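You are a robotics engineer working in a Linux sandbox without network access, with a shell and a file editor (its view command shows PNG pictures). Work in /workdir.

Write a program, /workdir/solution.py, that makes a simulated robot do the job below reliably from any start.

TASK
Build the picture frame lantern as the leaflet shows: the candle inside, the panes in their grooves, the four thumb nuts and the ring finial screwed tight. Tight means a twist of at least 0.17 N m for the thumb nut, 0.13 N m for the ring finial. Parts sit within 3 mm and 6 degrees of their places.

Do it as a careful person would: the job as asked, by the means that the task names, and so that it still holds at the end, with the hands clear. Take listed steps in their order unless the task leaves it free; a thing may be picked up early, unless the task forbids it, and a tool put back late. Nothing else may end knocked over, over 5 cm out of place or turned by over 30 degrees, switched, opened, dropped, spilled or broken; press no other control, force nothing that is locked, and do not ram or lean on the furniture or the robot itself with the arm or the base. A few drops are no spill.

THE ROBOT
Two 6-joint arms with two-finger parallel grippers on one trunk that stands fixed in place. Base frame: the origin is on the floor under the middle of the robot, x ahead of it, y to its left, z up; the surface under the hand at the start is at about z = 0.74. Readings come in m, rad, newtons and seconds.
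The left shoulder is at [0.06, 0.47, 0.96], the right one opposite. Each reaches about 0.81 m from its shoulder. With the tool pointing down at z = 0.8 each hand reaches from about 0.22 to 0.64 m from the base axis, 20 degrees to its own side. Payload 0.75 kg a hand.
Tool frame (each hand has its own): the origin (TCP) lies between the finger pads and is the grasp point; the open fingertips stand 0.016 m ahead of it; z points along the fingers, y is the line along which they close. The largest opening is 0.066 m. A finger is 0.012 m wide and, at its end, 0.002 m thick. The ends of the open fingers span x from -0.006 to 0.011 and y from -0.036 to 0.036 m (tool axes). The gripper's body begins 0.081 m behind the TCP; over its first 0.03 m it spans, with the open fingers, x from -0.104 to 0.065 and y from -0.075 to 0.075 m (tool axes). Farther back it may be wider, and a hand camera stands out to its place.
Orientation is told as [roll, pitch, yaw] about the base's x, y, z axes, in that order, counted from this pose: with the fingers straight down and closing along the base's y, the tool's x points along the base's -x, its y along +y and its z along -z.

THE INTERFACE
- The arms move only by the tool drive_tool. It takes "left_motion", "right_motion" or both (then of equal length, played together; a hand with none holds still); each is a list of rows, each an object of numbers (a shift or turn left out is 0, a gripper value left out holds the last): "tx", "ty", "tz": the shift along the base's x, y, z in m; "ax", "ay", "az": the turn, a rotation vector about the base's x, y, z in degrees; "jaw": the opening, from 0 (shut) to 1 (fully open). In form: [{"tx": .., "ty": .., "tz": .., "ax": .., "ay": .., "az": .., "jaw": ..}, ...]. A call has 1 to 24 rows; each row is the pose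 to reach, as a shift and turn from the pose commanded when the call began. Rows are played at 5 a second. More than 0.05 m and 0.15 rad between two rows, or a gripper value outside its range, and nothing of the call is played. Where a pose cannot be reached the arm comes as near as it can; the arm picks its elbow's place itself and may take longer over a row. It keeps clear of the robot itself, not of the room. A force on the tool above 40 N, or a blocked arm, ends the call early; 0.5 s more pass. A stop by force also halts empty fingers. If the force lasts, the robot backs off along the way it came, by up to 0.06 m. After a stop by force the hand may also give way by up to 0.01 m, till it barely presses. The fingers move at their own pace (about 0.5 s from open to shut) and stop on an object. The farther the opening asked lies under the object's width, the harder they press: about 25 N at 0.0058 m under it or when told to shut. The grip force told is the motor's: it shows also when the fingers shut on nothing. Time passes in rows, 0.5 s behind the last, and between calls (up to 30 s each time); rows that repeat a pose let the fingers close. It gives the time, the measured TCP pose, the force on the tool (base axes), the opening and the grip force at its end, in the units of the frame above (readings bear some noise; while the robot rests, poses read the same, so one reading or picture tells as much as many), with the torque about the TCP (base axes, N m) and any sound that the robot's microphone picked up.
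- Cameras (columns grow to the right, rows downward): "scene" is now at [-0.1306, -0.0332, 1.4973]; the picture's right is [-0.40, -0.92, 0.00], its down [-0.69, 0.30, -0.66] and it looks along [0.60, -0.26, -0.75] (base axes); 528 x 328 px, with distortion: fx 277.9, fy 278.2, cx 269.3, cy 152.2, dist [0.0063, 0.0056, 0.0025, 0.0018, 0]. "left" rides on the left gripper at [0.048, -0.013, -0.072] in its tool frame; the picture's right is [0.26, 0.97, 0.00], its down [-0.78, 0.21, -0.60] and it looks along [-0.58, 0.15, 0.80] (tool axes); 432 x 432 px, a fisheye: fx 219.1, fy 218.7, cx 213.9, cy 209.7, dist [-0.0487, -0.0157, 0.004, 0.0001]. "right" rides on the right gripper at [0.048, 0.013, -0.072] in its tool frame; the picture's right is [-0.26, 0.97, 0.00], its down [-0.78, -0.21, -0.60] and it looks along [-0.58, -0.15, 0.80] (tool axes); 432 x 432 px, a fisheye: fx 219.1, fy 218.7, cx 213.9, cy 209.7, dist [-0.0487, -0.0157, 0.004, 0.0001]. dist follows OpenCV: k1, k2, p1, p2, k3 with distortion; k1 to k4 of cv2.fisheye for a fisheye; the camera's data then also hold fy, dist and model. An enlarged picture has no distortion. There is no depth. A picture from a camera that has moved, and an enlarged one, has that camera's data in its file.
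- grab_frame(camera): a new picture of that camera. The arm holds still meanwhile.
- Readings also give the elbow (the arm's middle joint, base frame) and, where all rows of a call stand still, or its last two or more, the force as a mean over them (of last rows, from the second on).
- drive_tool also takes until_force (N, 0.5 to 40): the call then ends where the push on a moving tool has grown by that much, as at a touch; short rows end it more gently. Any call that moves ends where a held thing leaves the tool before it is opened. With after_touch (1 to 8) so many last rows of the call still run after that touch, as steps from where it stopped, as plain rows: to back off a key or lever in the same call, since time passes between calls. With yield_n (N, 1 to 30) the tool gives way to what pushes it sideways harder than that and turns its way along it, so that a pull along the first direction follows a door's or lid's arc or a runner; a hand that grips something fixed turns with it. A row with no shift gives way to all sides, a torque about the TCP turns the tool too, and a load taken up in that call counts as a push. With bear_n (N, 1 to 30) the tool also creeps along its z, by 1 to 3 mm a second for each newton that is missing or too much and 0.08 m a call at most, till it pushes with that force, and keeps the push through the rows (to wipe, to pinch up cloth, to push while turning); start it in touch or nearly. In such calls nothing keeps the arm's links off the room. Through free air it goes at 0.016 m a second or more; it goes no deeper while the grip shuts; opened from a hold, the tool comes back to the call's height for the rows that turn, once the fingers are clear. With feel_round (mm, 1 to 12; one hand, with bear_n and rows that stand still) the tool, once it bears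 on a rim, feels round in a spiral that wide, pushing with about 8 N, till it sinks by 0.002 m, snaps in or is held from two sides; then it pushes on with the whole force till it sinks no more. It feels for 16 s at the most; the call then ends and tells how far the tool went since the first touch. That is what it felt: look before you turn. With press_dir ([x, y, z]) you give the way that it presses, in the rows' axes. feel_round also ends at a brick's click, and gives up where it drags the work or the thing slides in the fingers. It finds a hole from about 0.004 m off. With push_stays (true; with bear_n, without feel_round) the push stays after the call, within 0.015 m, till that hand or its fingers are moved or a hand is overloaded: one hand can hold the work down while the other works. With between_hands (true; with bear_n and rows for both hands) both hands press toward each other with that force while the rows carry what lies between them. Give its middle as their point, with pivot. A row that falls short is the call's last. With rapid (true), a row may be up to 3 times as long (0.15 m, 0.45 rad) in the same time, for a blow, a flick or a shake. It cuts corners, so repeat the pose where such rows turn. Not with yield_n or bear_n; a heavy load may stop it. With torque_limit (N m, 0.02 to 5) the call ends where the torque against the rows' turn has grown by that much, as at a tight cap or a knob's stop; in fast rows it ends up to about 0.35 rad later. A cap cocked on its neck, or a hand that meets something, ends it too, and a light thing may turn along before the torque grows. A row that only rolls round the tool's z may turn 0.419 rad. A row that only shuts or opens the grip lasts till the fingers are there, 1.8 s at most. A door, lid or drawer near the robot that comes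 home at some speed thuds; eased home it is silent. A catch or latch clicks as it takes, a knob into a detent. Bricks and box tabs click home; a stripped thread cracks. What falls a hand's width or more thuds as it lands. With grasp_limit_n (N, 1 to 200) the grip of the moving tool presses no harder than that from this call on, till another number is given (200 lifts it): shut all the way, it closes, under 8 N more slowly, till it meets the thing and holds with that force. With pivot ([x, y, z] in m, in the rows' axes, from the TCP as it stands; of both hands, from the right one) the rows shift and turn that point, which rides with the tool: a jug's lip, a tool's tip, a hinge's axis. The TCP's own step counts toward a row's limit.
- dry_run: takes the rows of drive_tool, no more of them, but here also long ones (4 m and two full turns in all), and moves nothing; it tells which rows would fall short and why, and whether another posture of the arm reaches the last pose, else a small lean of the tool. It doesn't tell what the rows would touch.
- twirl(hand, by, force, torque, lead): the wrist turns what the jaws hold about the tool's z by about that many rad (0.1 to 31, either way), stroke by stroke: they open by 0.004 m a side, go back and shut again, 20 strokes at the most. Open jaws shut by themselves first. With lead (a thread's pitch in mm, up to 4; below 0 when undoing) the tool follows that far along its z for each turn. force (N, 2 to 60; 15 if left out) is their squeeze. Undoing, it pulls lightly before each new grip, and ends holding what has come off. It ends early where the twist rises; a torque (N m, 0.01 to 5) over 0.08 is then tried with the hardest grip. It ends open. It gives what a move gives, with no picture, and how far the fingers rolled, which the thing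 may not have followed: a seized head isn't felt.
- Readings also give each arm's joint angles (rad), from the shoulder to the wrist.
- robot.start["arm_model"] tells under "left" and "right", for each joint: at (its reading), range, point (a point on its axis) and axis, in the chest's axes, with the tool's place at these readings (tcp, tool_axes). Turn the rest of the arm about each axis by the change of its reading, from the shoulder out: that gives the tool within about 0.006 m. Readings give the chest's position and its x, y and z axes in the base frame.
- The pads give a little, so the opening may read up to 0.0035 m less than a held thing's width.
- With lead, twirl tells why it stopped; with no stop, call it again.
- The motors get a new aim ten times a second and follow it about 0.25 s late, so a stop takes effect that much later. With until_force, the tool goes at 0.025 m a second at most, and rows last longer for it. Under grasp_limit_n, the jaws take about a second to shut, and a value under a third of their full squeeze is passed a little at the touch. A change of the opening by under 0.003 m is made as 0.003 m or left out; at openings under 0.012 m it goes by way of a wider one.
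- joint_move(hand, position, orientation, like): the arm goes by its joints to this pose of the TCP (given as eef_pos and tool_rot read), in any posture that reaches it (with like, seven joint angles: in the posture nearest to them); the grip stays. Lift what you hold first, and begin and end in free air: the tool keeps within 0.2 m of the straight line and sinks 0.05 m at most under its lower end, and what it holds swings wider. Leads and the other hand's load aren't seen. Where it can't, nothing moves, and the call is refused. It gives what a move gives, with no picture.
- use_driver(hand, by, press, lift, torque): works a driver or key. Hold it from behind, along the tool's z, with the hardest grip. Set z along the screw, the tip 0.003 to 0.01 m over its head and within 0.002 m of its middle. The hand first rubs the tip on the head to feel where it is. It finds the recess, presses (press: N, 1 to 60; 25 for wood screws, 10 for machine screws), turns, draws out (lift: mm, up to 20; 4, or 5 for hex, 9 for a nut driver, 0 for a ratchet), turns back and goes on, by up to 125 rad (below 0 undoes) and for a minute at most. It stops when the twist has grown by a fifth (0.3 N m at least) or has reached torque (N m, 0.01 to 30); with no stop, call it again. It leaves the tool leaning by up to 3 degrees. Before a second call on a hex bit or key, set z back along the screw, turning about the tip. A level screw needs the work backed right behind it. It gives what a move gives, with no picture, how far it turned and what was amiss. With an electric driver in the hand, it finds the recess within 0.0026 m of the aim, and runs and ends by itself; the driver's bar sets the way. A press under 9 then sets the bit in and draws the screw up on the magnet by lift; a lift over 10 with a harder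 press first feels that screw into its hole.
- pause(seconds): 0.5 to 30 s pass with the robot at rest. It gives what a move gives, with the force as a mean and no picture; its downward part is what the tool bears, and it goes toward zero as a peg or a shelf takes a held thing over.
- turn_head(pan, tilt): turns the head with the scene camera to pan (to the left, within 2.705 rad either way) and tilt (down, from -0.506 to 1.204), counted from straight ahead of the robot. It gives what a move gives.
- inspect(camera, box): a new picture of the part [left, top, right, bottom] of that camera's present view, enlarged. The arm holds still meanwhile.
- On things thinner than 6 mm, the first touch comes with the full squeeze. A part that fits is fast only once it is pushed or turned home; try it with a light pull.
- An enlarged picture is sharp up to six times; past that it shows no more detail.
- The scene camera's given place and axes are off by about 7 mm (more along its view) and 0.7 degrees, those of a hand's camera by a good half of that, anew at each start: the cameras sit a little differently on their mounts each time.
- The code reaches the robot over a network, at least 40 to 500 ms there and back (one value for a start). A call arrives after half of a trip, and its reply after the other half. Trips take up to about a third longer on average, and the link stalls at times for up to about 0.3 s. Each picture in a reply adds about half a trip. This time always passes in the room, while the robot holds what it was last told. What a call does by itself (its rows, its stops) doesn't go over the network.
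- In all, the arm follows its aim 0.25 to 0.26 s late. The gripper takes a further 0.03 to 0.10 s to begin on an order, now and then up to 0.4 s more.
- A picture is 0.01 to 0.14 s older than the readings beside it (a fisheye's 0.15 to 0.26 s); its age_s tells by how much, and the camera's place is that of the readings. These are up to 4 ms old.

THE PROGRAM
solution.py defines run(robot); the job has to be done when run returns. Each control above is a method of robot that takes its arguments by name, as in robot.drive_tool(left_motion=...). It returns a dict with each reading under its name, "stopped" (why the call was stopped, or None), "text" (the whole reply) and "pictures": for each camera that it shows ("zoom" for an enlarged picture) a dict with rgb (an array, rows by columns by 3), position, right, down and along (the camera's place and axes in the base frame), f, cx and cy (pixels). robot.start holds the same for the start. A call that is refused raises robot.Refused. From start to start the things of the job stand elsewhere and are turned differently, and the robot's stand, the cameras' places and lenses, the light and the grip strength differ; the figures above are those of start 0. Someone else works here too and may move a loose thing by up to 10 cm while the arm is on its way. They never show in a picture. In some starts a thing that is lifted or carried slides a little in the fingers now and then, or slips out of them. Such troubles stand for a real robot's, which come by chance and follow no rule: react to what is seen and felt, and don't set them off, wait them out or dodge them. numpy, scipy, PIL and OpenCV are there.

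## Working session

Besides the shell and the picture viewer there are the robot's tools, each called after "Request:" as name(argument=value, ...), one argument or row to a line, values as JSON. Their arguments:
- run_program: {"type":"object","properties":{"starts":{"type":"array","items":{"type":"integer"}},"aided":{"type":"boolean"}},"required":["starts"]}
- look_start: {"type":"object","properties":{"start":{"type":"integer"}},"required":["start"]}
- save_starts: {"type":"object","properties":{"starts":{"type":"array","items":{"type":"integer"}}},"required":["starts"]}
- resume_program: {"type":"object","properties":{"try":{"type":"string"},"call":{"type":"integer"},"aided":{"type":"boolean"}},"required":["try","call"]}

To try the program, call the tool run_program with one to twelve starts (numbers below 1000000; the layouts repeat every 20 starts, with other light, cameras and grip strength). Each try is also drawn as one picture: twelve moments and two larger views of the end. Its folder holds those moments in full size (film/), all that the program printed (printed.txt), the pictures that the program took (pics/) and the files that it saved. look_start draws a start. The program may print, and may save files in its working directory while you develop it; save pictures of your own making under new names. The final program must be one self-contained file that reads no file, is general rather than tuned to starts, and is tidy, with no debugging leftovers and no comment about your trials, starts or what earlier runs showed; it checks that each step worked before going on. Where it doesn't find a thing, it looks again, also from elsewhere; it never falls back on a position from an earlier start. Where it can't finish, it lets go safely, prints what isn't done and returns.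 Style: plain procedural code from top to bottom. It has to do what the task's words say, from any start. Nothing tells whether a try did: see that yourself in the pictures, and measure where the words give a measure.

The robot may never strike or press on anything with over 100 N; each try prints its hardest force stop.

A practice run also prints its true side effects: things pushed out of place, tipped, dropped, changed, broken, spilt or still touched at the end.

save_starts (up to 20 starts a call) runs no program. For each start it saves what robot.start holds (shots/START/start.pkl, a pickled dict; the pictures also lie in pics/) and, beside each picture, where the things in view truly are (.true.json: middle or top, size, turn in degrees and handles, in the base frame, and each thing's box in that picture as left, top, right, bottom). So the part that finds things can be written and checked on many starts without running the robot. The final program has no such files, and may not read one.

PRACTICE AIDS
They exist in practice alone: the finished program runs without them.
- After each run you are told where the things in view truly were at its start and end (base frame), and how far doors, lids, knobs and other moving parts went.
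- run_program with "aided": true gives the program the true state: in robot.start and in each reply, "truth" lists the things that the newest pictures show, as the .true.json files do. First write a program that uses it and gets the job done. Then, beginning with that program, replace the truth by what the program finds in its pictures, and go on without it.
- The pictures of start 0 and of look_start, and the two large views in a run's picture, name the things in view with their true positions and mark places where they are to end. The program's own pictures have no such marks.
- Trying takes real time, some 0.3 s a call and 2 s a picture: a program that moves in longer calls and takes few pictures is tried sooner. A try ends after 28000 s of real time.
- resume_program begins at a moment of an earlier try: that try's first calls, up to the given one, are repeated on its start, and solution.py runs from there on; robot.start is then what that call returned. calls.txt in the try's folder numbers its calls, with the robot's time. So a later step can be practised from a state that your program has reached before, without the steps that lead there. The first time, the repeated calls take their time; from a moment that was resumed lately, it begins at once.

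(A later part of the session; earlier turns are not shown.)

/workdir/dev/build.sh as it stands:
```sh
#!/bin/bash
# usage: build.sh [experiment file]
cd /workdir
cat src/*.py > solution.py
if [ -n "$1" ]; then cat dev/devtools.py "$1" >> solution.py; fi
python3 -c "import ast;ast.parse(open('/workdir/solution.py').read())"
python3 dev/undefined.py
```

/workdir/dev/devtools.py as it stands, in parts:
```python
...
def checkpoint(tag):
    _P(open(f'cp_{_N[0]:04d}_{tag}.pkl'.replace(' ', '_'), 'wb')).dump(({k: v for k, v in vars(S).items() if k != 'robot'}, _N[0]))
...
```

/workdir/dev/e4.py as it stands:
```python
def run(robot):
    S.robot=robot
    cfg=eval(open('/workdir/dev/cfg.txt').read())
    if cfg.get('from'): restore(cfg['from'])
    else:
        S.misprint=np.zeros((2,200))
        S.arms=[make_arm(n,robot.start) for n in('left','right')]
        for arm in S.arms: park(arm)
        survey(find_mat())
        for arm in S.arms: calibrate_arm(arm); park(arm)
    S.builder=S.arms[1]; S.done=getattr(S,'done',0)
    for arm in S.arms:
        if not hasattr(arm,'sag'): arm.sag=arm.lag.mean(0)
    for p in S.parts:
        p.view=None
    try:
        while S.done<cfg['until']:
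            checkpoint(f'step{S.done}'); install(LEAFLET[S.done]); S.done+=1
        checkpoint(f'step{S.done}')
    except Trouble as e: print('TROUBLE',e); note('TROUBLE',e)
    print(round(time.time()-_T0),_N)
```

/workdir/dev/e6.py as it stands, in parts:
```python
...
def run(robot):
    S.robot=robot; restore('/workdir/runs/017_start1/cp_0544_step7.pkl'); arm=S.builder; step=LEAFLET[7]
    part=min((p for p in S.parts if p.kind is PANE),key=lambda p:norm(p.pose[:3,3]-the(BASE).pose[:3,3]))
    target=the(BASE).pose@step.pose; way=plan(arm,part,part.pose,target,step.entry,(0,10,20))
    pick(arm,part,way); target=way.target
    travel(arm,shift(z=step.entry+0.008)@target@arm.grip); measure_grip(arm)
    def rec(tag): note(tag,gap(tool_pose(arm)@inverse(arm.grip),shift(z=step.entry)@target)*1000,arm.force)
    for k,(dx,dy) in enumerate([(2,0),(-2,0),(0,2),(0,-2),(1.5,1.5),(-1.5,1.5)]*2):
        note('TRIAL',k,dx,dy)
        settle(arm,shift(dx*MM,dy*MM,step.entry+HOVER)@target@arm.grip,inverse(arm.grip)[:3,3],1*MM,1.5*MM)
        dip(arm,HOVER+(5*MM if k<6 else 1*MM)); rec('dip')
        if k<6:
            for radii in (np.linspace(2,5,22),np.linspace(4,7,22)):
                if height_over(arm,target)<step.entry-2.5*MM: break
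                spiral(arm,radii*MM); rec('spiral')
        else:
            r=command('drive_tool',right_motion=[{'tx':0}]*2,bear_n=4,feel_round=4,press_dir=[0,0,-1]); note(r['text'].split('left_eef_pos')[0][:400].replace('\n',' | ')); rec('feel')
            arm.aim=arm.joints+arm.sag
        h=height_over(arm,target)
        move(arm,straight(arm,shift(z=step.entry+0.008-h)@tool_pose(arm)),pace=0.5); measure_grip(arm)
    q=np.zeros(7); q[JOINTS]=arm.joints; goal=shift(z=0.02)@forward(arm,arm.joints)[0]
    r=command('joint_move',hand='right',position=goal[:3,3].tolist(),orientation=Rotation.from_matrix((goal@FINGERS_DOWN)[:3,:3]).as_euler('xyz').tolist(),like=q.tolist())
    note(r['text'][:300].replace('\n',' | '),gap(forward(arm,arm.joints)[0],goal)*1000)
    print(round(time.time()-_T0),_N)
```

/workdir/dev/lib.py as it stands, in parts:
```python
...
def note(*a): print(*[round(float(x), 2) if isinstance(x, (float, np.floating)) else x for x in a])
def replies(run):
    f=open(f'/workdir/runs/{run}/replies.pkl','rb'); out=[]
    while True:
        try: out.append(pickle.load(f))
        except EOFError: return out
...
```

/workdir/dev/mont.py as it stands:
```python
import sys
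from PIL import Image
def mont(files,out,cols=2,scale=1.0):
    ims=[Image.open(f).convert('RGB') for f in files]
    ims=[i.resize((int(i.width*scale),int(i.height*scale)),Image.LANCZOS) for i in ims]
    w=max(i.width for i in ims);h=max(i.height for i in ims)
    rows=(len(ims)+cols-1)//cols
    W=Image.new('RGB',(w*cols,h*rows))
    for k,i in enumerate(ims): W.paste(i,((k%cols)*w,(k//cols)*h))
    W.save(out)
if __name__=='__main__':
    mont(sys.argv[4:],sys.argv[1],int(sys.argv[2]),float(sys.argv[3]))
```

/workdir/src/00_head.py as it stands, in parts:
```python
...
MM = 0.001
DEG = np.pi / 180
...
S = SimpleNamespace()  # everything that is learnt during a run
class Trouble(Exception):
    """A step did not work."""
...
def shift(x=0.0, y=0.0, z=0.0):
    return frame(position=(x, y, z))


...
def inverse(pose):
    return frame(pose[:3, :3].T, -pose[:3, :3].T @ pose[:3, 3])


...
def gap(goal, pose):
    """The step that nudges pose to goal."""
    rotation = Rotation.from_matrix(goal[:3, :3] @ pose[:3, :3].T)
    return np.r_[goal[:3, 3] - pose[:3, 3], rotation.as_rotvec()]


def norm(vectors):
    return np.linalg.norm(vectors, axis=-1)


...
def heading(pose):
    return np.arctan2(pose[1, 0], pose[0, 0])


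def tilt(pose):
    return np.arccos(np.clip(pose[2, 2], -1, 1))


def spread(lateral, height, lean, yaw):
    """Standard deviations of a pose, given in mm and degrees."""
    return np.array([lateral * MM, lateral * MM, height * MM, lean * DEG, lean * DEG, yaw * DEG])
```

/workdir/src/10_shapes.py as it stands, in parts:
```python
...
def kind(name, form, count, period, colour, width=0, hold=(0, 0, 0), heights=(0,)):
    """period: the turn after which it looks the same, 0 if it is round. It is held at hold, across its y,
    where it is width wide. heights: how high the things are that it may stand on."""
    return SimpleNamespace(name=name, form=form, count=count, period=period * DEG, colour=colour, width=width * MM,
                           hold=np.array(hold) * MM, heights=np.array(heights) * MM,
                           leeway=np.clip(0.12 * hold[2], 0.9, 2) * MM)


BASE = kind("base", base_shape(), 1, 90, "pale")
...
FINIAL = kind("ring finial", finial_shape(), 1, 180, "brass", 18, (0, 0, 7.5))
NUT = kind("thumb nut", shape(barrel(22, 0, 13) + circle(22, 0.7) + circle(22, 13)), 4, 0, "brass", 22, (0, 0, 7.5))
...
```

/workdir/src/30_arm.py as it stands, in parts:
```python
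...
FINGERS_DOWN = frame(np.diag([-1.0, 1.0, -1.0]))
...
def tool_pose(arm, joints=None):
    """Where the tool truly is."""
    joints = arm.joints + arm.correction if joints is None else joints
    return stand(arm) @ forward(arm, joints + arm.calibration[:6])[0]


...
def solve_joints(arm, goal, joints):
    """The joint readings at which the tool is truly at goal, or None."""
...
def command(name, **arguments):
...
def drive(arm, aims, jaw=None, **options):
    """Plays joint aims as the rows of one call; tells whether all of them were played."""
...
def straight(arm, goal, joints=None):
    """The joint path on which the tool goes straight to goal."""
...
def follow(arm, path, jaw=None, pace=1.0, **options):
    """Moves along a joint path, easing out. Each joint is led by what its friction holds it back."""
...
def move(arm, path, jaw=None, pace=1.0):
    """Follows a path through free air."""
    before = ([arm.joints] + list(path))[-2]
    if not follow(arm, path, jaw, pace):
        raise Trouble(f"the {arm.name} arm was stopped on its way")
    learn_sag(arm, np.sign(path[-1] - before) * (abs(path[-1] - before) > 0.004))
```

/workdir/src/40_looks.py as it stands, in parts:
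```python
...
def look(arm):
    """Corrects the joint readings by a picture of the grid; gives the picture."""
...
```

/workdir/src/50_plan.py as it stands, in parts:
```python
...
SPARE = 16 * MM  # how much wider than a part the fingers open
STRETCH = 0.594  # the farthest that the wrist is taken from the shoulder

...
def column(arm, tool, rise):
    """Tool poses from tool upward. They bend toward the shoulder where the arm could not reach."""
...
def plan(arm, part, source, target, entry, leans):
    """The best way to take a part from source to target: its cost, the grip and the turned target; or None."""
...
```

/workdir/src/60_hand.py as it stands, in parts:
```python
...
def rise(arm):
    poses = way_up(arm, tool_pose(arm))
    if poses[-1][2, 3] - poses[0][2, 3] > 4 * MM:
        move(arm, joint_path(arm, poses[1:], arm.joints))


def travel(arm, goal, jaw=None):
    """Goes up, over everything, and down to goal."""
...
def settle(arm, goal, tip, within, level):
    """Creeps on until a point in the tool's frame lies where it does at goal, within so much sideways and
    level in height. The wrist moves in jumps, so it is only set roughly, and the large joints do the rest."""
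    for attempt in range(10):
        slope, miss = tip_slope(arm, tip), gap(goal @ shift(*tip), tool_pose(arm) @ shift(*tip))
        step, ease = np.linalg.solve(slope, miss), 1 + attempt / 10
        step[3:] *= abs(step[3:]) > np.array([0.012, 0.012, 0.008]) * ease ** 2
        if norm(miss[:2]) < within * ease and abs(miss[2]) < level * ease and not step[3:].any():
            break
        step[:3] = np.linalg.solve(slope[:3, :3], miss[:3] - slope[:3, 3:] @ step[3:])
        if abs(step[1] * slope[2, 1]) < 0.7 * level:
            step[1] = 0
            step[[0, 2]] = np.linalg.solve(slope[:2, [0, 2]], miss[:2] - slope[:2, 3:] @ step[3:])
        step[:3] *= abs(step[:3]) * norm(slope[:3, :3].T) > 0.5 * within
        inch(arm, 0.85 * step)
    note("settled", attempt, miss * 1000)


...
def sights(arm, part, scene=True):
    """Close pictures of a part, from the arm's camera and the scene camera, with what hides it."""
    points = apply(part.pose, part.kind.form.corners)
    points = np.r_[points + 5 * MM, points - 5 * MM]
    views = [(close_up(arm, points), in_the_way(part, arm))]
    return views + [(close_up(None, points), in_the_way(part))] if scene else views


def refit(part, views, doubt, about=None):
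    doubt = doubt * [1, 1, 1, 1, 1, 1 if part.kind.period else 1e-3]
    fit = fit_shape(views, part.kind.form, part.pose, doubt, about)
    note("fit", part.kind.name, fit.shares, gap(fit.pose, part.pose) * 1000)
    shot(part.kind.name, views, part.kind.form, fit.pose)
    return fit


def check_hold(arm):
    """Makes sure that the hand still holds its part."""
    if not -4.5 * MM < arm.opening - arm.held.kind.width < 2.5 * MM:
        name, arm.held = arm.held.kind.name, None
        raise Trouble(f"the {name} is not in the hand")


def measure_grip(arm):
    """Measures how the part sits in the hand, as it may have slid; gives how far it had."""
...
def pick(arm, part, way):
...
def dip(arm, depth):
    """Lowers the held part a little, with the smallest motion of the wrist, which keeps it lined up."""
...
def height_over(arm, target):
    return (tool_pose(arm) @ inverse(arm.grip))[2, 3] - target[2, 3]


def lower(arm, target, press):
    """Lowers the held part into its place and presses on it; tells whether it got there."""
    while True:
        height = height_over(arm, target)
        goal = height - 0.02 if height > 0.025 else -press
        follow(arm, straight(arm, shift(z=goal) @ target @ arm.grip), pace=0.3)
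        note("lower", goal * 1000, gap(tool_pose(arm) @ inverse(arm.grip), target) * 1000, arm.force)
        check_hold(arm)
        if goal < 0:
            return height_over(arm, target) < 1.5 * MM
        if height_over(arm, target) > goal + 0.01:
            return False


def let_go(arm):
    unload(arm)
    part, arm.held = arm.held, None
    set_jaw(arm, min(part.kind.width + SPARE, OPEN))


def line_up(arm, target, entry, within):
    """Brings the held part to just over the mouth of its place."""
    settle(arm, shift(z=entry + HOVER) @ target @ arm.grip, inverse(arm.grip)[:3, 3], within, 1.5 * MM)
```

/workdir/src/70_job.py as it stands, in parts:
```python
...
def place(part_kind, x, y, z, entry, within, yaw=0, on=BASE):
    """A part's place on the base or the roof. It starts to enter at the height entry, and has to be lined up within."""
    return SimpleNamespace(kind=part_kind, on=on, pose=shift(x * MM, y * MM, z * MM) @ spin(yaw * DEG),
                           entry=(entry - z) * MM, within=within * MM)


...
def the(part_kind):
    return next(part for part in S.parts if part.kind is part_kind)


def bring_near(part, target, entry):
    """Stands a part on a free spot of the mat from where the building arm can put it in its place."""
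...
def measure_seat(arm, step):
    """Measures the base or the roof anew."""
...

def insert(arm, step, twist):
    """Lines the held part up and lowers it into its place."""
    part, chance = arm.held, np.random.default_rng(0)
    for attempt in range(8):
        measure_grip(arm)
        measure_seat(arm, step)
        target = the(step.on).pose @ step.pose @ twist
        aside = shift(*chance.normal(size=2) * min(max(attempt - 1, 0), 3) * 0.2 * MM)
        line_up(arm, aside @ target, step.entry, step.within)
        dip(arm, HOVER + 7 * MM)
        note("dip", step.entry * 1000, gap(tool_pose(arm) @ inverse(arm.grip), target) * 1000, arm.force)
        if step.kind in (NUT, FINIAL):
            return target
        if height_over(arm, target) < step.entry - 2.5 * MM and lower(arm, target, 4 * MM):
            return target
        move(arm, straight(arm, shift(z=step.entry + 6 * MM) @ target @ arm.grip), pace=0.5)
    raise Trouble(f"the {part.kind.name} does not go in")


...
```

```bash
cd /workdir; python3 - <<'E'
def sub(f,a,b):
    s=open(f).read(); assert a in s,(f,a); open(f,'w').write(s.replace(a,b))
sub('src/50_plan.py','STRETCH = 0.594','STRETCH = 0.601')
s=open('src/60_hand.py').read()
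a=s.index('def lower(arm'); b=s.index('def let_go')
s=s[:a]+'''def wiggle(arm, radius):
    """Circles a little while the held part leans on a rim, so that it finds its way in."""
    pose, angles = tool_pose(arm, arm.aim), np.arange(20) * np.pi / 4
    poses = [shift(*radius * (0.4 + 0.04 * angle) * np.array([np.cos(angle), np.sin(angle)])) @ pose for angle in angles]
    aims = [solve_joints(arm, pose, arm.aim) for pose in poses]
    drive(arm, [aim for aim in aims if aim is not None] + [arm.aim] * 2)
    note("wiggle", radius * 1000, arm.force)


def lower(arm, target, press):
    """Lowers the held part into its place and presses on it; tells whether the hand got there."""
    for _ in range(12):
        height = height_over(arm, target)
        goal = max(height - 0.035, 0.01) if height > 0.02 else -press
        follow(arm, straight(arm, shift(z=goal) @ target @ arm.grip), pace=0.4)
        note("lower", goal * 1000, gap(tool_pose(arm) @ inverse(arm.grip), target) * 1000, arm.force)
        check_hold(arm)
        if height_over(arm, target) > max(goal + 0.008, 1.5 * MM) or goal < 0 and height_over(arm, target) > 1.5 * MM:
            wiggle(arm, 4 * MM)
            if height_over(arm, target) > max(goal + 0.008, 1.5 * MM):
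                return False
        if height_over(arm, target) < 1.5 * MM:
            return True
    return False


'''+s[b:]
s=s.replace("for attempt in range(10):\n        slope, miss = tip_slope","for attempt in range(8):\n        slope, miss = tip_slope").replace("1 + attempt / 10","1 + attempt / 6")
open('src/60_hand.py','w').write(s)
s=open('src/70_job.py').read()
a=s.index('def insert(')
s=s[:a]+'''def enter(arm, step, target):
    """Lines the held part up and dips it into the mouth of its place; tells whether it went in."""
    line_up(arm, target, step.entry, step.within)
    dip(arm, height_over(arm, target) - step.entry + 6 * MM)
    note("dip", gap(tool_pose(arm) @ inverse(arm.grip), shift(z=step.entry) @ target) * 1000, arm.force)
    for radius in (4 * MM, 6 * MM):
        if height_over(arm, target) > step.entry - 2.2 * MM:
            wiggle(arm, radius)
    return height_over(arm, target) < step.entry - 2.2 * MM


def insert(arm, step, twist):
    """Puts the held part into its place."""
    part = arm.held
    for attempt in range(8):
        measure_grip(arm)
        measure_seat(arm, step)
        target = the(step.on).pose @ step.pose @ twist
        if enter(arm, step, target):
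            if step.kind in (NUT, FINIAL):
                return target
            if lower(arm, target, 4 * MM):
                measure_grip(arm)
                note("PLACED", part.kind.name, gap(part.pose, target) * 1000)
                if height_over(arm, target) < 1.5 * MM:
                    return target
        rise_to = shift(z=step.entry + 6 * MM - height_over(arm, target)) @ tool_pose(arm)
        move(arm, straight(arm, rise_to), pace=0.5)
    raise Trouble(f"the {part.kind.name} does not go in")


def screw(arm, step, target):
    for k in range(3):
        reply = command("twirl", hand=arm.name, by=6.28, force=20, torque=0.22, lead=1.0)
        note(reply["text"])
        part, arm.held = arm.held, None
        look(arm)
        fit = refit(part, sights(arm, part), spread(1, 2, 1.5, 2))
        note("SCREW", gap(fit.pose, target) * 1000, gap(tool_pose(arm) @ inverse(arm.grip), target) * 1000)
        arm.held = part
    raise Trouble("stop")


def install(step):
    arm = S.builder
    part = min((part for part in S.parts if part.kind is step.kind and not part.built),
               key=lambda part: norm(part.pose[:3, 3] - the(BASE).pose[:3, 3]))
    target = the(step.on).pose @ step.pose
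    leans = (0,) if step.kind in (NUT, FINIAL) else (0, 10, 20)
    way = plan(arm, part, part.pose, target, step.entry, leans)
    if way is None:
        bring_near(part, target, step.entry)
        way = plan(arm, part, part.pose, target, step.entry, (0, 10, 20, 30))
    note("PLAN", part.kind.name, way.cost, heading(way.source @ way.grip @ FINGERS_DOWN) / DEG, heading(way.target @ way.grip @ FINGERS_DOWN) / DEG, tilt(way.grip @ FINGERS_DOWN) / DEG)
    pick(arm, part, way)
    travel(arm, column(arm, way.target @ arm.grip, step.entry + 0.008)[-1])
    checkpoint("hover")
    target = insert(arm, step, inverse(target) @ way.target)
    if step.kind in (NUT, FINIAL):
        checkpoint("screw")
        screw(arm, step, target)
    let_go(arm)
    part.pose, part.built = target, True
    rise(arm)
'''
open('src/70_job.py','w').write(s)
E
echo "{'from':'/workdir/runs/017_start1/cp_0544_step7.pkl','until':13}" > dev/cfg.txt; dev/build.sh dev/e4.py
```

```text
(no output)
```

Request:
resume_program(
  try="017_start1",
  call=544,
)

```text
start 1: the program ran to its end; ended at 1242 s after 292 calls; force stops 0; side effects: ln nut0 is still touched; picture: runs/020_start1/film.png
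truly, at the start (base frame, m): candle cup middle [0.353, 0.108, 0.759], turned -90.0 degrees; beaded ring middle [0.383, 0.008, 0.761], turned -90.0 degrees; unlit candle middle [0.353, 0.188, 0.776], turned -90.0 degrees; grooved post middle [0.368, -0.297, 0.804], turned -90.0 degrees; framed pane middle [0.488, -0.316, 0.8], turned 0.0 degrees; grooved post middle [0.368, -0.357, 0.804], turned -90.0 degrees; framed pane middle [0.488, -0.371, 0.8], turned 0.0 degrees; grooved post middle [0.368, -0.417, 0.804], turned -90.0 degrees; framed pane middle [0.488, -0.426, 0.8], turned 0.0 degrees; grooved post middle [0.368, -0.477, 0.804], turned -90.0 degrees; framed pane middle [0.488, -0.481, 0.8], turned 0.0 degrees; lantern crown plate middle [0.478, 0.158, 0.762], turned -90.0 degrees; lantern roof middle [0.498, 0.008, 0.781], turned -90.0 degrees; round hood middle [0.288, 0.008, 0.752], turned -90.0 degrees; thumb nut middle [0.283, -0.297, 0.754], turned -90.0 degrees; thumb nut middle [0.283, -0.357, 0.754], turned -90.0 degrees
truly, at the end (base frame, m): candle cup middle [0.455, -0.143, 0.771], turned -93.0 degrees; beaded ring middle [0.455, -0.145, 0.769], turned -82.0 degrees; unlit candle middle [0.454, -0.143, 0.792], turned -94.0 degrees; grooved post middle [0.507, -0.097, 0.816], turned -94.0 degrees; framed pane middle [0.504, -0.147, 0.818], turned -93.0 degrees; grooved post middle [0.502, -0.197, 0.816], turned -93.0 degrees; framed pane middle [0.458, -0.094, 0.818], turned -3.0 degrees; grooved post middle [0.408, -0.092, 0.816], turned -93.0 degrees; framed pane middle [0.452, -0.194, 0.818], turned -3.0 degrees; grooved post middle [0.402, -0.191, 0.816], turned -93.0 degrees; framed pane middle [0.405, -0.141, 0.818], turned -93.0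 degrees; lantern crown plate middle [0.455, -0.144, 0.878], turned 177.0 degrees; lantern roof middle [0.498, 0.008, 0.781], turned -90.0 degrees; round hood middle [0.288, 0.008, 0.752], turned -90.0 degrees; thumb nut middle [0.507, -0.097, 0.895], turned 39.0 degrees; thumb nut middle [0.283, -0.357, 0.754], turned -90.0 degrees
TROUBLE stop
1247 [836, 1241.6, 53]
```

```bash
cd /workdir; cat > dev/lg.sh <<'E'
#!/bin/bash
# short view of a run's log
grep -v "\] look\|\] inch\|\] cal\|\] cell\|\] found" /workdir/runs/$1*/log.txt | sed 's/  */ /g' | cut -c1-${2:-150}
E
chmod +x dev/lg.sh; dev/lg.sh 020 | grep -v "settled\|fit base" | tail -100
```

```text
[782 1030s] dip [-0.74 0.54 -3.52 -6.65 5.14 4.49] [-0.3 -0.8 -0.3]
[783 1032s] lower -4.0 [ 1.56 0.81 4.18 -2.49 -12.94 0.95] [-3.9 -2.2 11.1]
[784 1037s] wiggle 4.0 [-3. -0.9 10.2]
[785 1038s] lower -4.0 [ 1.98 1.76 3.31 8.24 -15.02 -2.89] [-2.9 -0.4 10.6]
[786 1043s] wiggle 4.0 [-1.2 -0.2 9.8]
[787 1045s] lower -4.0 [ 2.72 2.24 3.12 9.86 -13.86 1.59] [ 0.4 -1.2 8.9]
[788 1050s] wiggle 4.0 [ 1.2 -0.3 11.1]
[789 1051s] lower -4.0 [ 2.89 2.8 2.5 13.19 -16.58 -0.26] [0.4 2.2 9.3]
[790 1056s] wiggle 4.0 [1.8 1.8 7.7]
[793 1056s] fit crown plate [0.57 0.64] [ -0.93 -0.14 1.44 -17.8 15.89 -12.32]
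[793 1056s] fit crown plate [0.62 0.68] [ -1.04 0. 1.99 -11.99 12.12 -11.26]
[793 1056s] PLACED crown plate [ 0.6 2.05 0.55 -5.74 5.2 -8.14]
[796 1062s] PLAN thumb nut 1.25 -0.0 0.14 0.0
[800 1067s] fit thumb nut [0.78 0.75] [ 0.5 0.15 -0.05 -0.99 -2.49 0. ]
[805 1074s] closed thumb nut 20.6 25.9
[807 1074s] fit thumb nut [0.81] [ 0.3 0.64 -0.03 -0.67 -2.94 -0. ]
[807 1074s] grip [-0.36 0.08 -0.22 0.81 -7.37 -2.02]
[812 1082s] fit thumb nut [0.75 0.55] [ 0.07 -0.02 -0.13 0.01 -4.43 -0. ]
[812 1082s] fit thumb nut [0.76 0.59] [ 0.22 -0.08 -0.35 -0.91 -7.58 0.01]
[824 1094s] dip [ 1.8 -0.02 -2.75 5.17 -3.51 1.65] [5.3 2.9 6. ]
[825 1127s] REPLY twirl the arm has no room for the strokes time_s: 1127.3 | None
[825 1127s] time_s: 1127.3
left_eef_pos: [0.3389, 0.4656, 1.0611]
left_tool_rot: [0.019, -0.032, -0.032]
left_ft_force: [-0.9, 0.1, 0.2]
left_moment: [0.01, 0.0, -0.03]
left_grip_width: 0.0461
left_finger_force: 0.0
left_joint angles: [0.03, -0.284, 0.0, 1.868, -0.019, 1.527, -0.003]
left_elbow: [0.033, 0.4711, 1.2649]
right_eef_pos: [0.5066, -0.0913, 0.8987]
right_tool_rot: [0.018, -0.015, -1.539]
right_ft_force: [5.6, 5.1, 3.4]
right_moment: [0.02, 0.13, 0.05]
right_grip_width: 0.021
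right_finger_force: 18.3
right_joint angles: [0.71, 1.018, 0.0, 0.449, -0.023, 1.672, 2.246]
right_elbow: [0.277, -0.283, 1.0671]
chest position: [-0.0002, -0.0, 0.9601]
chest axes: [[1.0, 0.0, 0.0001], [0.0, 1.0, 0.0], [-0.0001, 0.0, 1.0]]
head pan, tilt: [-0.276, 0.911]
fingers rolled: 1.972
strokes: 5
stopped: the arm has no room for the strokes
[828 1127s] fit thumb nut [0.26 0. ] [ 0.43 0.75 -1.89 -5.55 -4.99 0. ]
[828 1127s] SCREW [ 2.87 0.89 -3.48 -31.34 -23.57 -1543.77] [ 1.9 -0.21 -1.86 -34.07 -14.98 -1543.09]
[829 1203s] REPLY twirl None time_s: 1202.8 | None
[829 1203s] time_s: 1202.8
left_eef_pos: [0.3389, 0.4656, 1.0611]
left_tool_rot: [0.019, -0.032, -0.033]
left_ft_force: [0.3, -0.5, 0.3]
left_mean force: [0.19, 0.07, -0.12]
left_moment: [0.03, -0.02, -0.03]
left_grip_width: 0.0461
left_finger_force: 0.2
left_joint angles: [0.03, -0.284, 0.0, 1.868, -0.019, 1.527, -0.003]
left_elbow: [0.033, 0.4711, 1.2649]
right_eef_pos: [0.5065, -0.0926, 0.8981]
right_tool_rot: [0.016, -0.016, -1.421]
right_ft_force: [0.4, 0.4, 0.5]
right_mean force: [1.86, 1.27, 0.74]
right_moment: [0.02, 0.02, -0.04]
right_grip_width: 0.066
right_finger_force: 0.1
right_joint angles: [0.709, 0.998, 0.0, 0.487, -0.021, 1.651, 2.126]
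right_elbow: [0.276, -0.285, 1.0718]
chest position: [-0.0001, -0.0, 0.9601]
chest axes: [[1.0, 0.0, 0.0], [0.0, 1.0, 0.0], [0.0, 0.0, 1.0]]
head pan, tilt: [-0.276, 0.911]
fingers rolled: 6.283
strokes: 5
[832 1203s] fit thumb nut [0.25 0. ] [ 1.84 0.02 -0.26 1.29 18.35 0.02]
[832 1203s] SCREW [ 3.99 -1.23 -2.41 -40.13 2.74 -1425.45] [ 1.82 -1.41 -2.39 -29.78 -11.85 -1425.59]
[833 1242s] REPLY twirl the arm has no room for the strokes time_s: 1241.6 | None
[833 1242s] time_s: 1241.6
left_eef_pos: [0.3389, 0.4656, 1.0611]
left_tool_rot: [0.019, -0.032, -0.033]
left_ft_force: [0.5, -0.1, 0.5]
left_moment: [-0.02, -0.02, 0.01]
left_grip_width: 0.0461
left_finger_force: 0.1
left_joint angles: [0.03, -0.284, 0.0, 1.868, -0.019, 1.527, -0.003]
left_elbow: [0.033, 0.4711, 1.2649]
right_eef_pos: [0.5072, -0.0935, 0.8996]
right_tool_rot: [0.026, 0.009, -2.352]
right_ft_force: [2.3, 1.9, -0.2]
right_moment: [0.01, 0.05, 0.05]
right_grip_width: 0.0206
right_finger_force: 17.5
right_joint angles: [0.709, 0.991, 0.0, 0.499, -0.024, 1.641, 3.06]
right_elbow: [0.2752, -0.2861, 1.0749]
chest position: [-0.0001, -0.0, 0.9601]
chest axes: [[1.0, 0.0, 0.0], [0.0, 1.0, 0.0], [0.0, 0.0, 1.0]]
head pan, tilt: [-0.276, 0.911]
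fingers rolled: 2.164
strokes: 5
stopped: the arm has no room for the strokes
[836 1242s] fit thumb nut [0.54 0.17] [ -1.01 -0.34 2.54 10.22 -17.96 0.04]
[836 1242s] SCREW [ 1.77 -2.19 1.75 0.87 -16.37 -2359.49] [ 2.36 -1.82 -1.12 -27.47 -19.53 -2358.51]
[836 1242s] TROUBLE stop
```

```bash
cd /workdir; dev/lg.sh 020 | awk '/^\[782 /{exit} {print}' | grep -v "settled\|closed\|\] grip" | awk '/fit pane|fit crown/{next} {print}' | tail -70; ls runs/020_start1/*.pkl | xargs -n1 basename | tr '\n' ' '
```

```text
[544 0s] PLAN pane 1.57 0.16 -89.64 0.0
[561 741s] fit base [0.77 0.81 0.73] [ 0.22 -0.13 -0. 0.03 0.01 1.69]
[570 753s] dip [ 3.49 3.35 -0.28 0.1 -6.78 -2.89] [-4.2 -4.7 4. ]
[571 758s] wiggle 4.0 [3.9 1.8 9.7]
[572 764s] wiggle 6.0 [ 1.3 -0.4 6.7]
[579 765s] fit base [0.77 0.8 0.73] [ 0.09 0.17 -0. 0.01 0.03 0.95]
[583 772s] dip [ 2.61 1.95 -2.01 -0.87 -2.04 6.24] [-0.7 0.5 3.2]
[584 777s] wiggle 4.0 [-0.7 -1.1 4.6]
[585 782s] wiggle 6.0 [3.9 2.8 6.1]
[586 784s] lower 72.63 [ 3.73 6.01 106.98 43.61 -50.94 3.11] [ 2.2 1.9 17.2]
[587 789s] wiggle 4.0 [ 1.5 2.4 17.7]
[594 791s] fit base [0.74 0.78 0.74] [ 0.13 0.15 -0. 0.02 0.01 -1. ]
[599 798s] dip [ 1.57 0.66 -2.31 7.04 1.71 -1.14] [-2.8 -1.2 0.6]
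[600 801s] lower 72.69 [-0.55 -0.94 73. 5.11 -4.34 -0.89] [6.6 4.2 0.3]
[601 803s] lower 38.0 [ -0.52 -1.31 40.02 -1.09 -12.24 -0.87] [1. 0.9 1.3]
[602 805s] lower 10.0 [ -0.45 0.06 14.49 12.68 -10.25 -3.16] [1.9 0.9 1.4]
[603 807s] lower -4.0 [ 1.27 -0.02 1.36 9.78 -19.09 -0.42] [ 1. -0.1 1.2]
[606 807s] PLACED pane [ 1.19 -0.19 1.41 10.84 -19.14 1.99]
[609 812s] PLAN pane 0.88 0.23 0.45 0.0
[629 834s] fit base [0.71 0.72 0.72] [ 0.14 -0.26 -0. -0.03 -0.03 -5.41]
[632 840s] dip [-0.38 -1.23 -5.03 -8.26 9.79 4.95] [-5.3 -4.7 -2.2]
[633 842s] lower 69.97 [ 0.17 -1.22 71.32 -11. -1.59 5.59] [3.6 6.2 1.5]
[634 844s] lower 36.32 [ 0.3 -0.82 37.81 -5.94 -4.53 -1.66] [-0.7 -0.8 1.5]
[635 846s] lower 10.0 [ 0.26 -0.34 11.89 -2.04 -4.61 0. ] [0.2 0.3 1.4]
[636 848s] lower -4.0 [ 1.1 0.36 0.17 1.17 -7.47 -0.52] [-0.3 1.5 5.8]
[639 848s] PLACED pane [ 0.73 0.41 0.08 1.92 -6.32 0.33]
[642 853s] PLAN pane 0.08 0.08 0.14 0.0
[662 874s] fit base [0.57 0.58 0.71] [-0.01 0.07 -0. -0.03 -0.08 0.86]
[668 883s] dip [ 0.85 -0.58 -4.43 -11.4 9.97 -0.47] [-2.7 -2. -1.4]
[669 885s] lower 70.57 [ 0.5 -0.2 72.13 -0.3 -0.08 -0.2 ] [-0.1 0.8 0.7]
[670 887s] lower 37.13 [ 0.1 -0.26 38.89 -0.74 0.53 -0.76] [ 1.3 -0.5 0. ]
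[671 889s] lower 10.0 [-0.28 -0.17 11.84 -0.45 -0.61 -0.23] [0.5 0.2 1. ]
[672 891s] lower -4.0 [-0.61 0.06 0.02 -0.69 -1. 0.98] [0.5 1. 7.2]
[675 891s] PLACED pane [-0.6 0.07 -0.02 -0.67 -1.26 -0.05]
[678 896s] PLAN pane 0.56 0.06 -89.81 0.0
[697 917s] fit base [0.67 0.64 0.72] [ 0.07 -0.15 -0. -0. -0.03 -1.43]
[703 926s] dip [ 0.4 0.07 -6.58 -21.24 6.59 1.94] [-3.1 -2.6 -1.8]
[704 928s] lower 68.42 [ 0.46 -0.87 68.71 2.64 1.72 -9.42] [-0.6 0.9 2. ]
[705 930s] lower 33.71 [ 1.14 -1.07 34.67 1.63 -8.61 -4.16] [0.2 0.6 1.8]
[706 932s] lower 10.0 [-0.36 -0.69 11.46 2.33 -6.21 -3.53] [ 1.7 -0.7 1.3]
[707 934s] lower -4.0 [ 0.72 -0.17 -0.26 6.02 -4.45 -9.41] [-0.9 0.6 8.2]
[710 934s] PLACED pane [ 0.65 -0.63 -0.23 3.75 -4.37 -9.13]
[725 947s] relay left [0.3 0.14 0.75] 0.01
[747 978s] lower -2.0 [-1.21 -0. -0.05 6.4 -1.1 -5.63] [-2.1 5.2 3. ]
[751 989s] PLAN crown plate 4.46 90.09 0.11 20.0
[777 1022s] fit base [0.81 0.82 0.62] [-0.11 0.01 0. -0. -0.01 0.6 ]
cp_0544_step7.pkl cp_0555_hover.pkl cp_0609_step8.pkl cp_0623_hover.pkl cp_0642_step9.pkl cp_0656_hover.pkl cp_0678_step10.pkl cp_0691_hover.pkl cp_0713_step11.pkl cp_0771_hover.pkl cp_0796_step12.pkl cp_0809_hover.pkl cp_0824_screw.pkl replies.pkl 
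```

```bash
cd /workdir/runs/020_start1/shots; ls | tail -12 | tr '\n' ' '; python3 /workdir/dev/mont.py /tmp/m.png 2 0.9 0793_crown_plate.jpg 0812_thumb_nut.jpg 0828_thumb_nut.jpg 0836_thumb_nut.jpg
```

```text
0756_crown_plate.jpg 0767_crown_plate.jpg 0774_crown_plate.jpg 0777_base.jpg 0793_crown_plate.jpg 0800_thumb_nut.jpg 0807_thumb_nut.jpg 0812_thumb_nut.jpg 0815_base.jpg 0828_thumb_nut.jpg 0832_thumb_nut.jpg 0836_thumb_nut.jpg 
```

View /tmp/m.png

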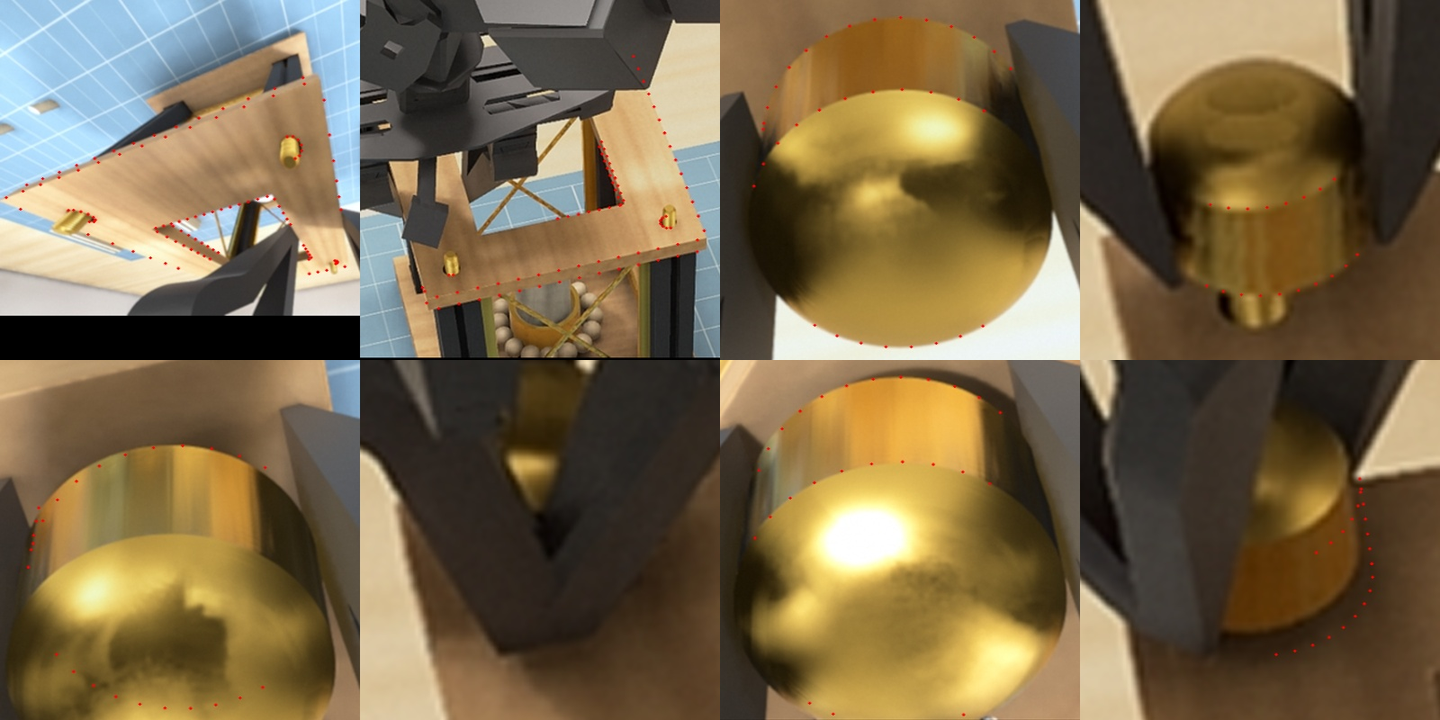

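```bash
cd /workdir; awk '/^\[555 /,/^\[570 /' runs/020_start1/log.txt | sed 's/  */ /g' | cut -c1-140;  awk '/^\[812 /,/^\[824 /' runs/020_start1/log.txt | sed 's/  */ /g' | cut -c1-140; awk '/^\[751 /,/^\[783 /' runs/020_start1/log.txt | sed 's/  */ /g' | grep -v "look\|inch" | cut -c1-140; cd dev; cat > an3.py <<'E'
from lib import *
run=sys.argv[1]; off,a,b=map(int,sys.argv[2:5])
for i,(n,kw,r) in enumerate(replies(run),off+1):
    if a<=i<=b and n!='inspect': print(i,n,len(kw.get('right_motion',[])),round(r['time_s'],1),r['right_joint angles'],r['right_ft_force'],r['right_moment'],r['stopped'],[l for l in r['text'].split('\n') if not re.match('(left|right|chest|head|time)',l)])
E
python3 an3.py 020_start1 544 562 570;python3 an3.py 020_start1 544 815 824
```

```text
[812 1082s] fit thumb nut [0.75 0.55] [ 0.07 -0.02 -0.13 0.01 -4.43 -0. ]
[812 1082s] fit thumb nut [0.76 0.59] [ 0.22 -0.08 -0.35 -0.91 -7.58 0.01]
[813 1082s] look [-0.34 -0.08 0.75 0.17 0.93 -1.03] 2451 0.09
[815 1082s] fit base [0.38 0.38 0.61] [ 0.48 1.36 0. 0.03 -0.02 -7.73]
[816 1085s] inch [ -0. 8.92 -14.35 -0. 0. 11.98] [ -0.29 29.66 -35.22 -0.99 5.6 8.34]
[817 1086s] inch [ 0. -12.78 8.79 -0. 0. 0. ] [ 0.32 -7.13 13.67 -1.13 -9.99 0.11]
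[818 1087s] inch [ 0. -13.04 9.43 -0. 0. 0. ] [ 0.16 -5.98 10.72 0.04 -5.25 0.09]
[819 1088s] inch [ 0. -11.23 6.66 -0. 0. 0. ] [ 2.18 -11.03 17.25 -0.8 -5.24 -0.1 ]
[820 1089s] inch [-1.39 -5.1 -1.74 -0. 0. 0. ] [ -3.74 -21.71 8.56 2.41 -2.13 -0.34]
[821 1090s] inch [ 1.02 12.01 -6.35 -0. 0. 0. ] [ 0.07 14.61 -15.59 -0.1 12. 0.07]
[822 1091s] inch [ 1. 7.13 -7.74 -0. 0. 0. ] [ 0.7 3.85 -3.3 -0.23 -9.27 0.81]
[823 1092s] inch [ 0.47 -1.93 6.27 -0. 0. 0. ] [1.55 0.98 4.93 0.22 5.81 0.84]
[823 1092s] settled 7 [ -1.14 -0.56 -0.89 -10.15 6.74 -3.37]
[824 1094s] dip [ 1.8 -0.02 -2.75 5.17 -3.51 1.65] [5.3 2.9 6. ]
[751 989s] PLAN crown plate 4.46 90.09 0.11 20.0
[756 999s] fit crown plate [0.76 0.86] [-0.09 0.05 -0.22 -2.45 -2.11 -1.54]
[758 1002s] settled 2 [-0.89 0.68 0.92 -4.71 -5.85 9.62]
[764 1009s] settled 5 [ 0.75 -0.9 -1.53 -6.7 -0.8 -3.74]
[765 1011s] closed crown plate 29.1 26.3
[767 1011s] fit crown plate [0.7] [ 2.18 -0.05 0.14 -2.63 -2.34 1.85]
[767 1011s] grip [ 0.64 0.04 1.11 0.72 10.71 -4.06]
[774 1022s] fit crown plate [0.63 0.67] [-0.04 0.06 0.32 -2.62 -6.94 -0.76]
[774 1022s] fit crown plate [0.64 0.68] [-0.07 0.13 0.5 -1.39 -8.72 0.03]
[777 1022s] fit base [0.81 0.82 0.62] [-0.11 0.01 0. -0. -0.01 0.6 ]
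[781 1028s] settled 4 [ 0.8 0.1 1.69 3.62 -0.26 -2.89]
[782 1030s] dip [-0.74 0.54 -3.52 -6.65 5.14 4.49] [-0.3 -0.8 -0.3]
[783 1032s] lower -4.0 [ 1.56 0.81 4.18 -2.49 -12.94 0.95] [-3.9 -2.2 11.1]
562 drive_tool 2 744.1 [0.646, 0.754, 0.0, 0.649, -0.03, 1.714, 2.187] [7.1, 6.5, 1.3] [-0.06, 0.01, 0.04] None []
563 drive_tool 2 745.1 [0.641, 0.752, 0.0, 0.646, -0.01, 1.717, 2.187] [-0.5, 1.1, -1.9] [-0.04, 0.0, 0.0] None []
564 drive_tool 2 746.2 [0.639, 0.752, 0.0, 0.642, -0.007, 1.71, 2.189] [-0.4, -0.8, -0.1] [-0.04, 0.01, 0.04] None []
565 drive_tool 2 747.2 [0.641, 0.754, 0.0, 0.651, -0.007, 1.712, 2.189] [-1.4, -1.2, 0.8] [0.06, 0.0, -0.03] None []
566 drive_tool 2 748.3 [0.641, 0.756, 0.0, 0.635, -0.005, 1.721, 2.189] [-4.6, -1.4, -1.1] [-0.02, -0.03, 0.01] None []
567 drive_tool 2 749.4 [0.635, 0.757, 0.0, 0.634, -0.005, 1.716, 2.189] [-2.9, -2.8, -0.7] [-0.03, 0.01, 0.01] None []
568 drive_tool 2 750.4 [0.637, 0.768, 0.0, 0.634, -0.005, 1.726, 2.189] [-3.3, -2.8, -1.8] [0.0, -0.02, -0.01] None []
569 drive_tool 2 751.5 [0.639, 0.766, 0.0, 0.621, -0.009, 1.723, 2.189] [1.4, 0.0, -0.1] [0.02, 0.0, -0.01] None []
570 drive_tool 6 753.4 [0.639, 0.782, 0.0, 0.604, -0.007, 1.723, 2.189] [-4.2, -4.7, 4.0] [0.18, -0.01, 0.05] None []
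816 drive_tool 2 1084.7 [0.707, 0.997, 0.0, 0.463, -0.003, 1.676, 0.695] [-5.3, -6.2, 0.6] [0.07, -0.1, 0.06] None []
817 drive_tool 2 1085.8 [0.707, 0.99, 0.0, 0.476, -0.005, 1.665, 0.695] [4.3, 3.0, -1.4] [0.02, 0.04, 0.03] None []
818 drive_tool 2 1086.8 [0.707, 0.984, 0.0, 0.487, -0.005, 1.66, 0.695] [10.3, 7.7, -1.1] [0.05, -0.01, 0.07] None []
819 drive_tool 2 1087.9 [0.709, 0.972, 0.0, 0.504, -0.005, 1.655, 0.695] [9.1, 7.4, -2.5] [-0.01, -0.05, 0.07] None []
820 drive_tool 2 1089.2 [0.705, 0.951, 0.0, 0.513, -0.003, 1.653, 0.695] [2.0, 1.7, -1.3] [0.05, 0.0, -0.04] None []
821 drive_tool 2 1090.2 [0.705, 0.965, 0.0, 0.497, -0.003, 1.665, 0.695] [-6.1, -5.1, -1.4] [-0.02, -0.04, 0.03] None []
822 drive_tool 2 1091.3 [0.705, 0.969, 0.0, 0.494, -0.003, 1.656, 0.696] [1.8, 0.6, 0.8] [-0.03, 0.04, -0.04] None []
823 drive_tool 2 1092.3 [0.707, 0.97, 0.0, 0.499, -0.003, 1.662, 0.696] [5.8, 5.7, 0.1] [-0.05, -0.01, -0.01] None []
824 drive_tool 6 1094.2 [0.705, 0.977, 0.0, 0.501, -0.005, 1.646, 0.696] [5.3, 2.9, 6.0] [-0.11, 0.03, -0.06] None []
```

```bash
cd /workdir; awk '/^\[558 /,/^\[587 /' runs/020_start1/log.txt | sed 's/  */ /g' | cut -c1-140 | grep -v look; cd runs/020_start1/shots; ls | head -12 | tr '\n' ' '; python3 /workdir/dev/mont.py /tmp/m.png 1 1 0815_base.jpg 0576_pane.jpg
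```

```text
[558 741s] fit pane [0.46 0.71] [ 0.28 -2.09 -0.32 -14.43 -3.86 3.09]
[558 741s] fit pane [0.49 0.74] [ 0.47 -2.06 -0.61 -11.94 -4.8 7.3 ]
[561 741s] fit base [0.77 0.81 0.73] [ 0.22 -0.13 -0. 0.03 0.01 1.69]
[562 744s] inch [-13.09 -66.03 121.42 30.82 -83.59 0. ] [ -5.65 -75.58 142.26 8.5 -96.56 5.52]
[563 745s] inch [-8.44 0. -6.38 23.15 0. -0. ] [-6.08 -1.55 -3.13 19.77 2.67 0.12]
[564 746s] inch [ 0.35 4.83 -7.46 0. 0. -0. ] [-2.01 0.63 -3.19 2.59 -6.42 1.77]
[565 747s] inch [ 0.8 0. 3.13 0. 0. -0. ] [ 2.83 0.59 8.35 0.72 1.87 -0.07]
[566 748s] inch [-1.95 0. -6.01 0. 0. -0. ] [ -0.37 3.04 -16.43 1. 7.98 -0.11]
[567 749s] inch [-2.1 3.51 -2.12 0. 0. -0. ] [-4.81 1.69 -0.37 -0.11 -5. 0.12]
[568 750s] inch [ 2.03 0. 3.96 0. 0. -0. ] [ 0.98 9.56 -0.13 0.14 11.21 -0.1 ]
[569 752s] inch [ 1.15 -1.98 -9.28 0. -0. -0. ] [ 3.15 -0.75 -12.68 -3.22 -3.68 -0.14]
[569 752s] settled 7 [ 2.02 2.43 4.45 11.2 -9.78 5.15]
[570 753s] dip [ 3.49 3.35 -0.28 0.1 -6.78 -2.89] [-4.2 -4.7 4. ]
[571 758s] wiggle 4.0 [3.9 1.8 9.7]
[572 764s] wiggle 6.0 [ 1.3 -0.4 6.7]
[576 765s] fit pane [0.47 0.71] [ 0.29 3.16 -0.03 29.88 -2.17 0.51]
[576 765s] fit pane [0.45 0.72] [ 0.31 3.26 -0.06 31.8 -2.03 3.51]
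[579 765s] fit base [0.77 0.8 0.73] [ 0.09 0.17 -0. 0.01 0.03 0.95]
[580 768s] inch [ 5.96 -25.33 47.37 -15.35 -16.28 -8.52] [ 3.94 -37.05 76.94 -20.87 -36.65 -10.58]
[581 769s] inch [ 4.04 7.3 -20.24 0. 15.93 0. ] [ 4.11 6.13 -19.64 0.58 19.43 -4.6 ]
[582 770s] inch [ 0. 2.66 -4.63 0. -0. 0. ] [ 0.06 11.22 -22.9 0.55 12.34 -0.07]
[582 770s] settled 3 [ 0.17 0.07 -0.68 3.19 -1.52 -6.27]
[583 772s] dip [ 2.61 1.95 -2.01 -0.87 -2.04 6.24] [-0.7 0.5 3.2]
[584 777s] wiggle 4.0 [-0.7 -1.1 4.6]
[585 782s] wiggle 6.0 [3.9 2.8 6.1]
[586 784s] lower 72.63 [ 3.73 6.01 106.98 43.61 -50.94 3.11] [ 2.2 1.9 17.2]
[587 789s] wiggle 4.0 [ 1.5 2.4 17.7]
0548_pane.jpg 0552_pane.jpg 0558_pane.jpg 0561_base.jpg 0576_pane.jpg 0579_base.jpg 0591_pane.jpg 0594_base.jpg 0606_pane.jpg 0614_pane.jpg 0621_pane.jpg 0626_pane.jpg 
```

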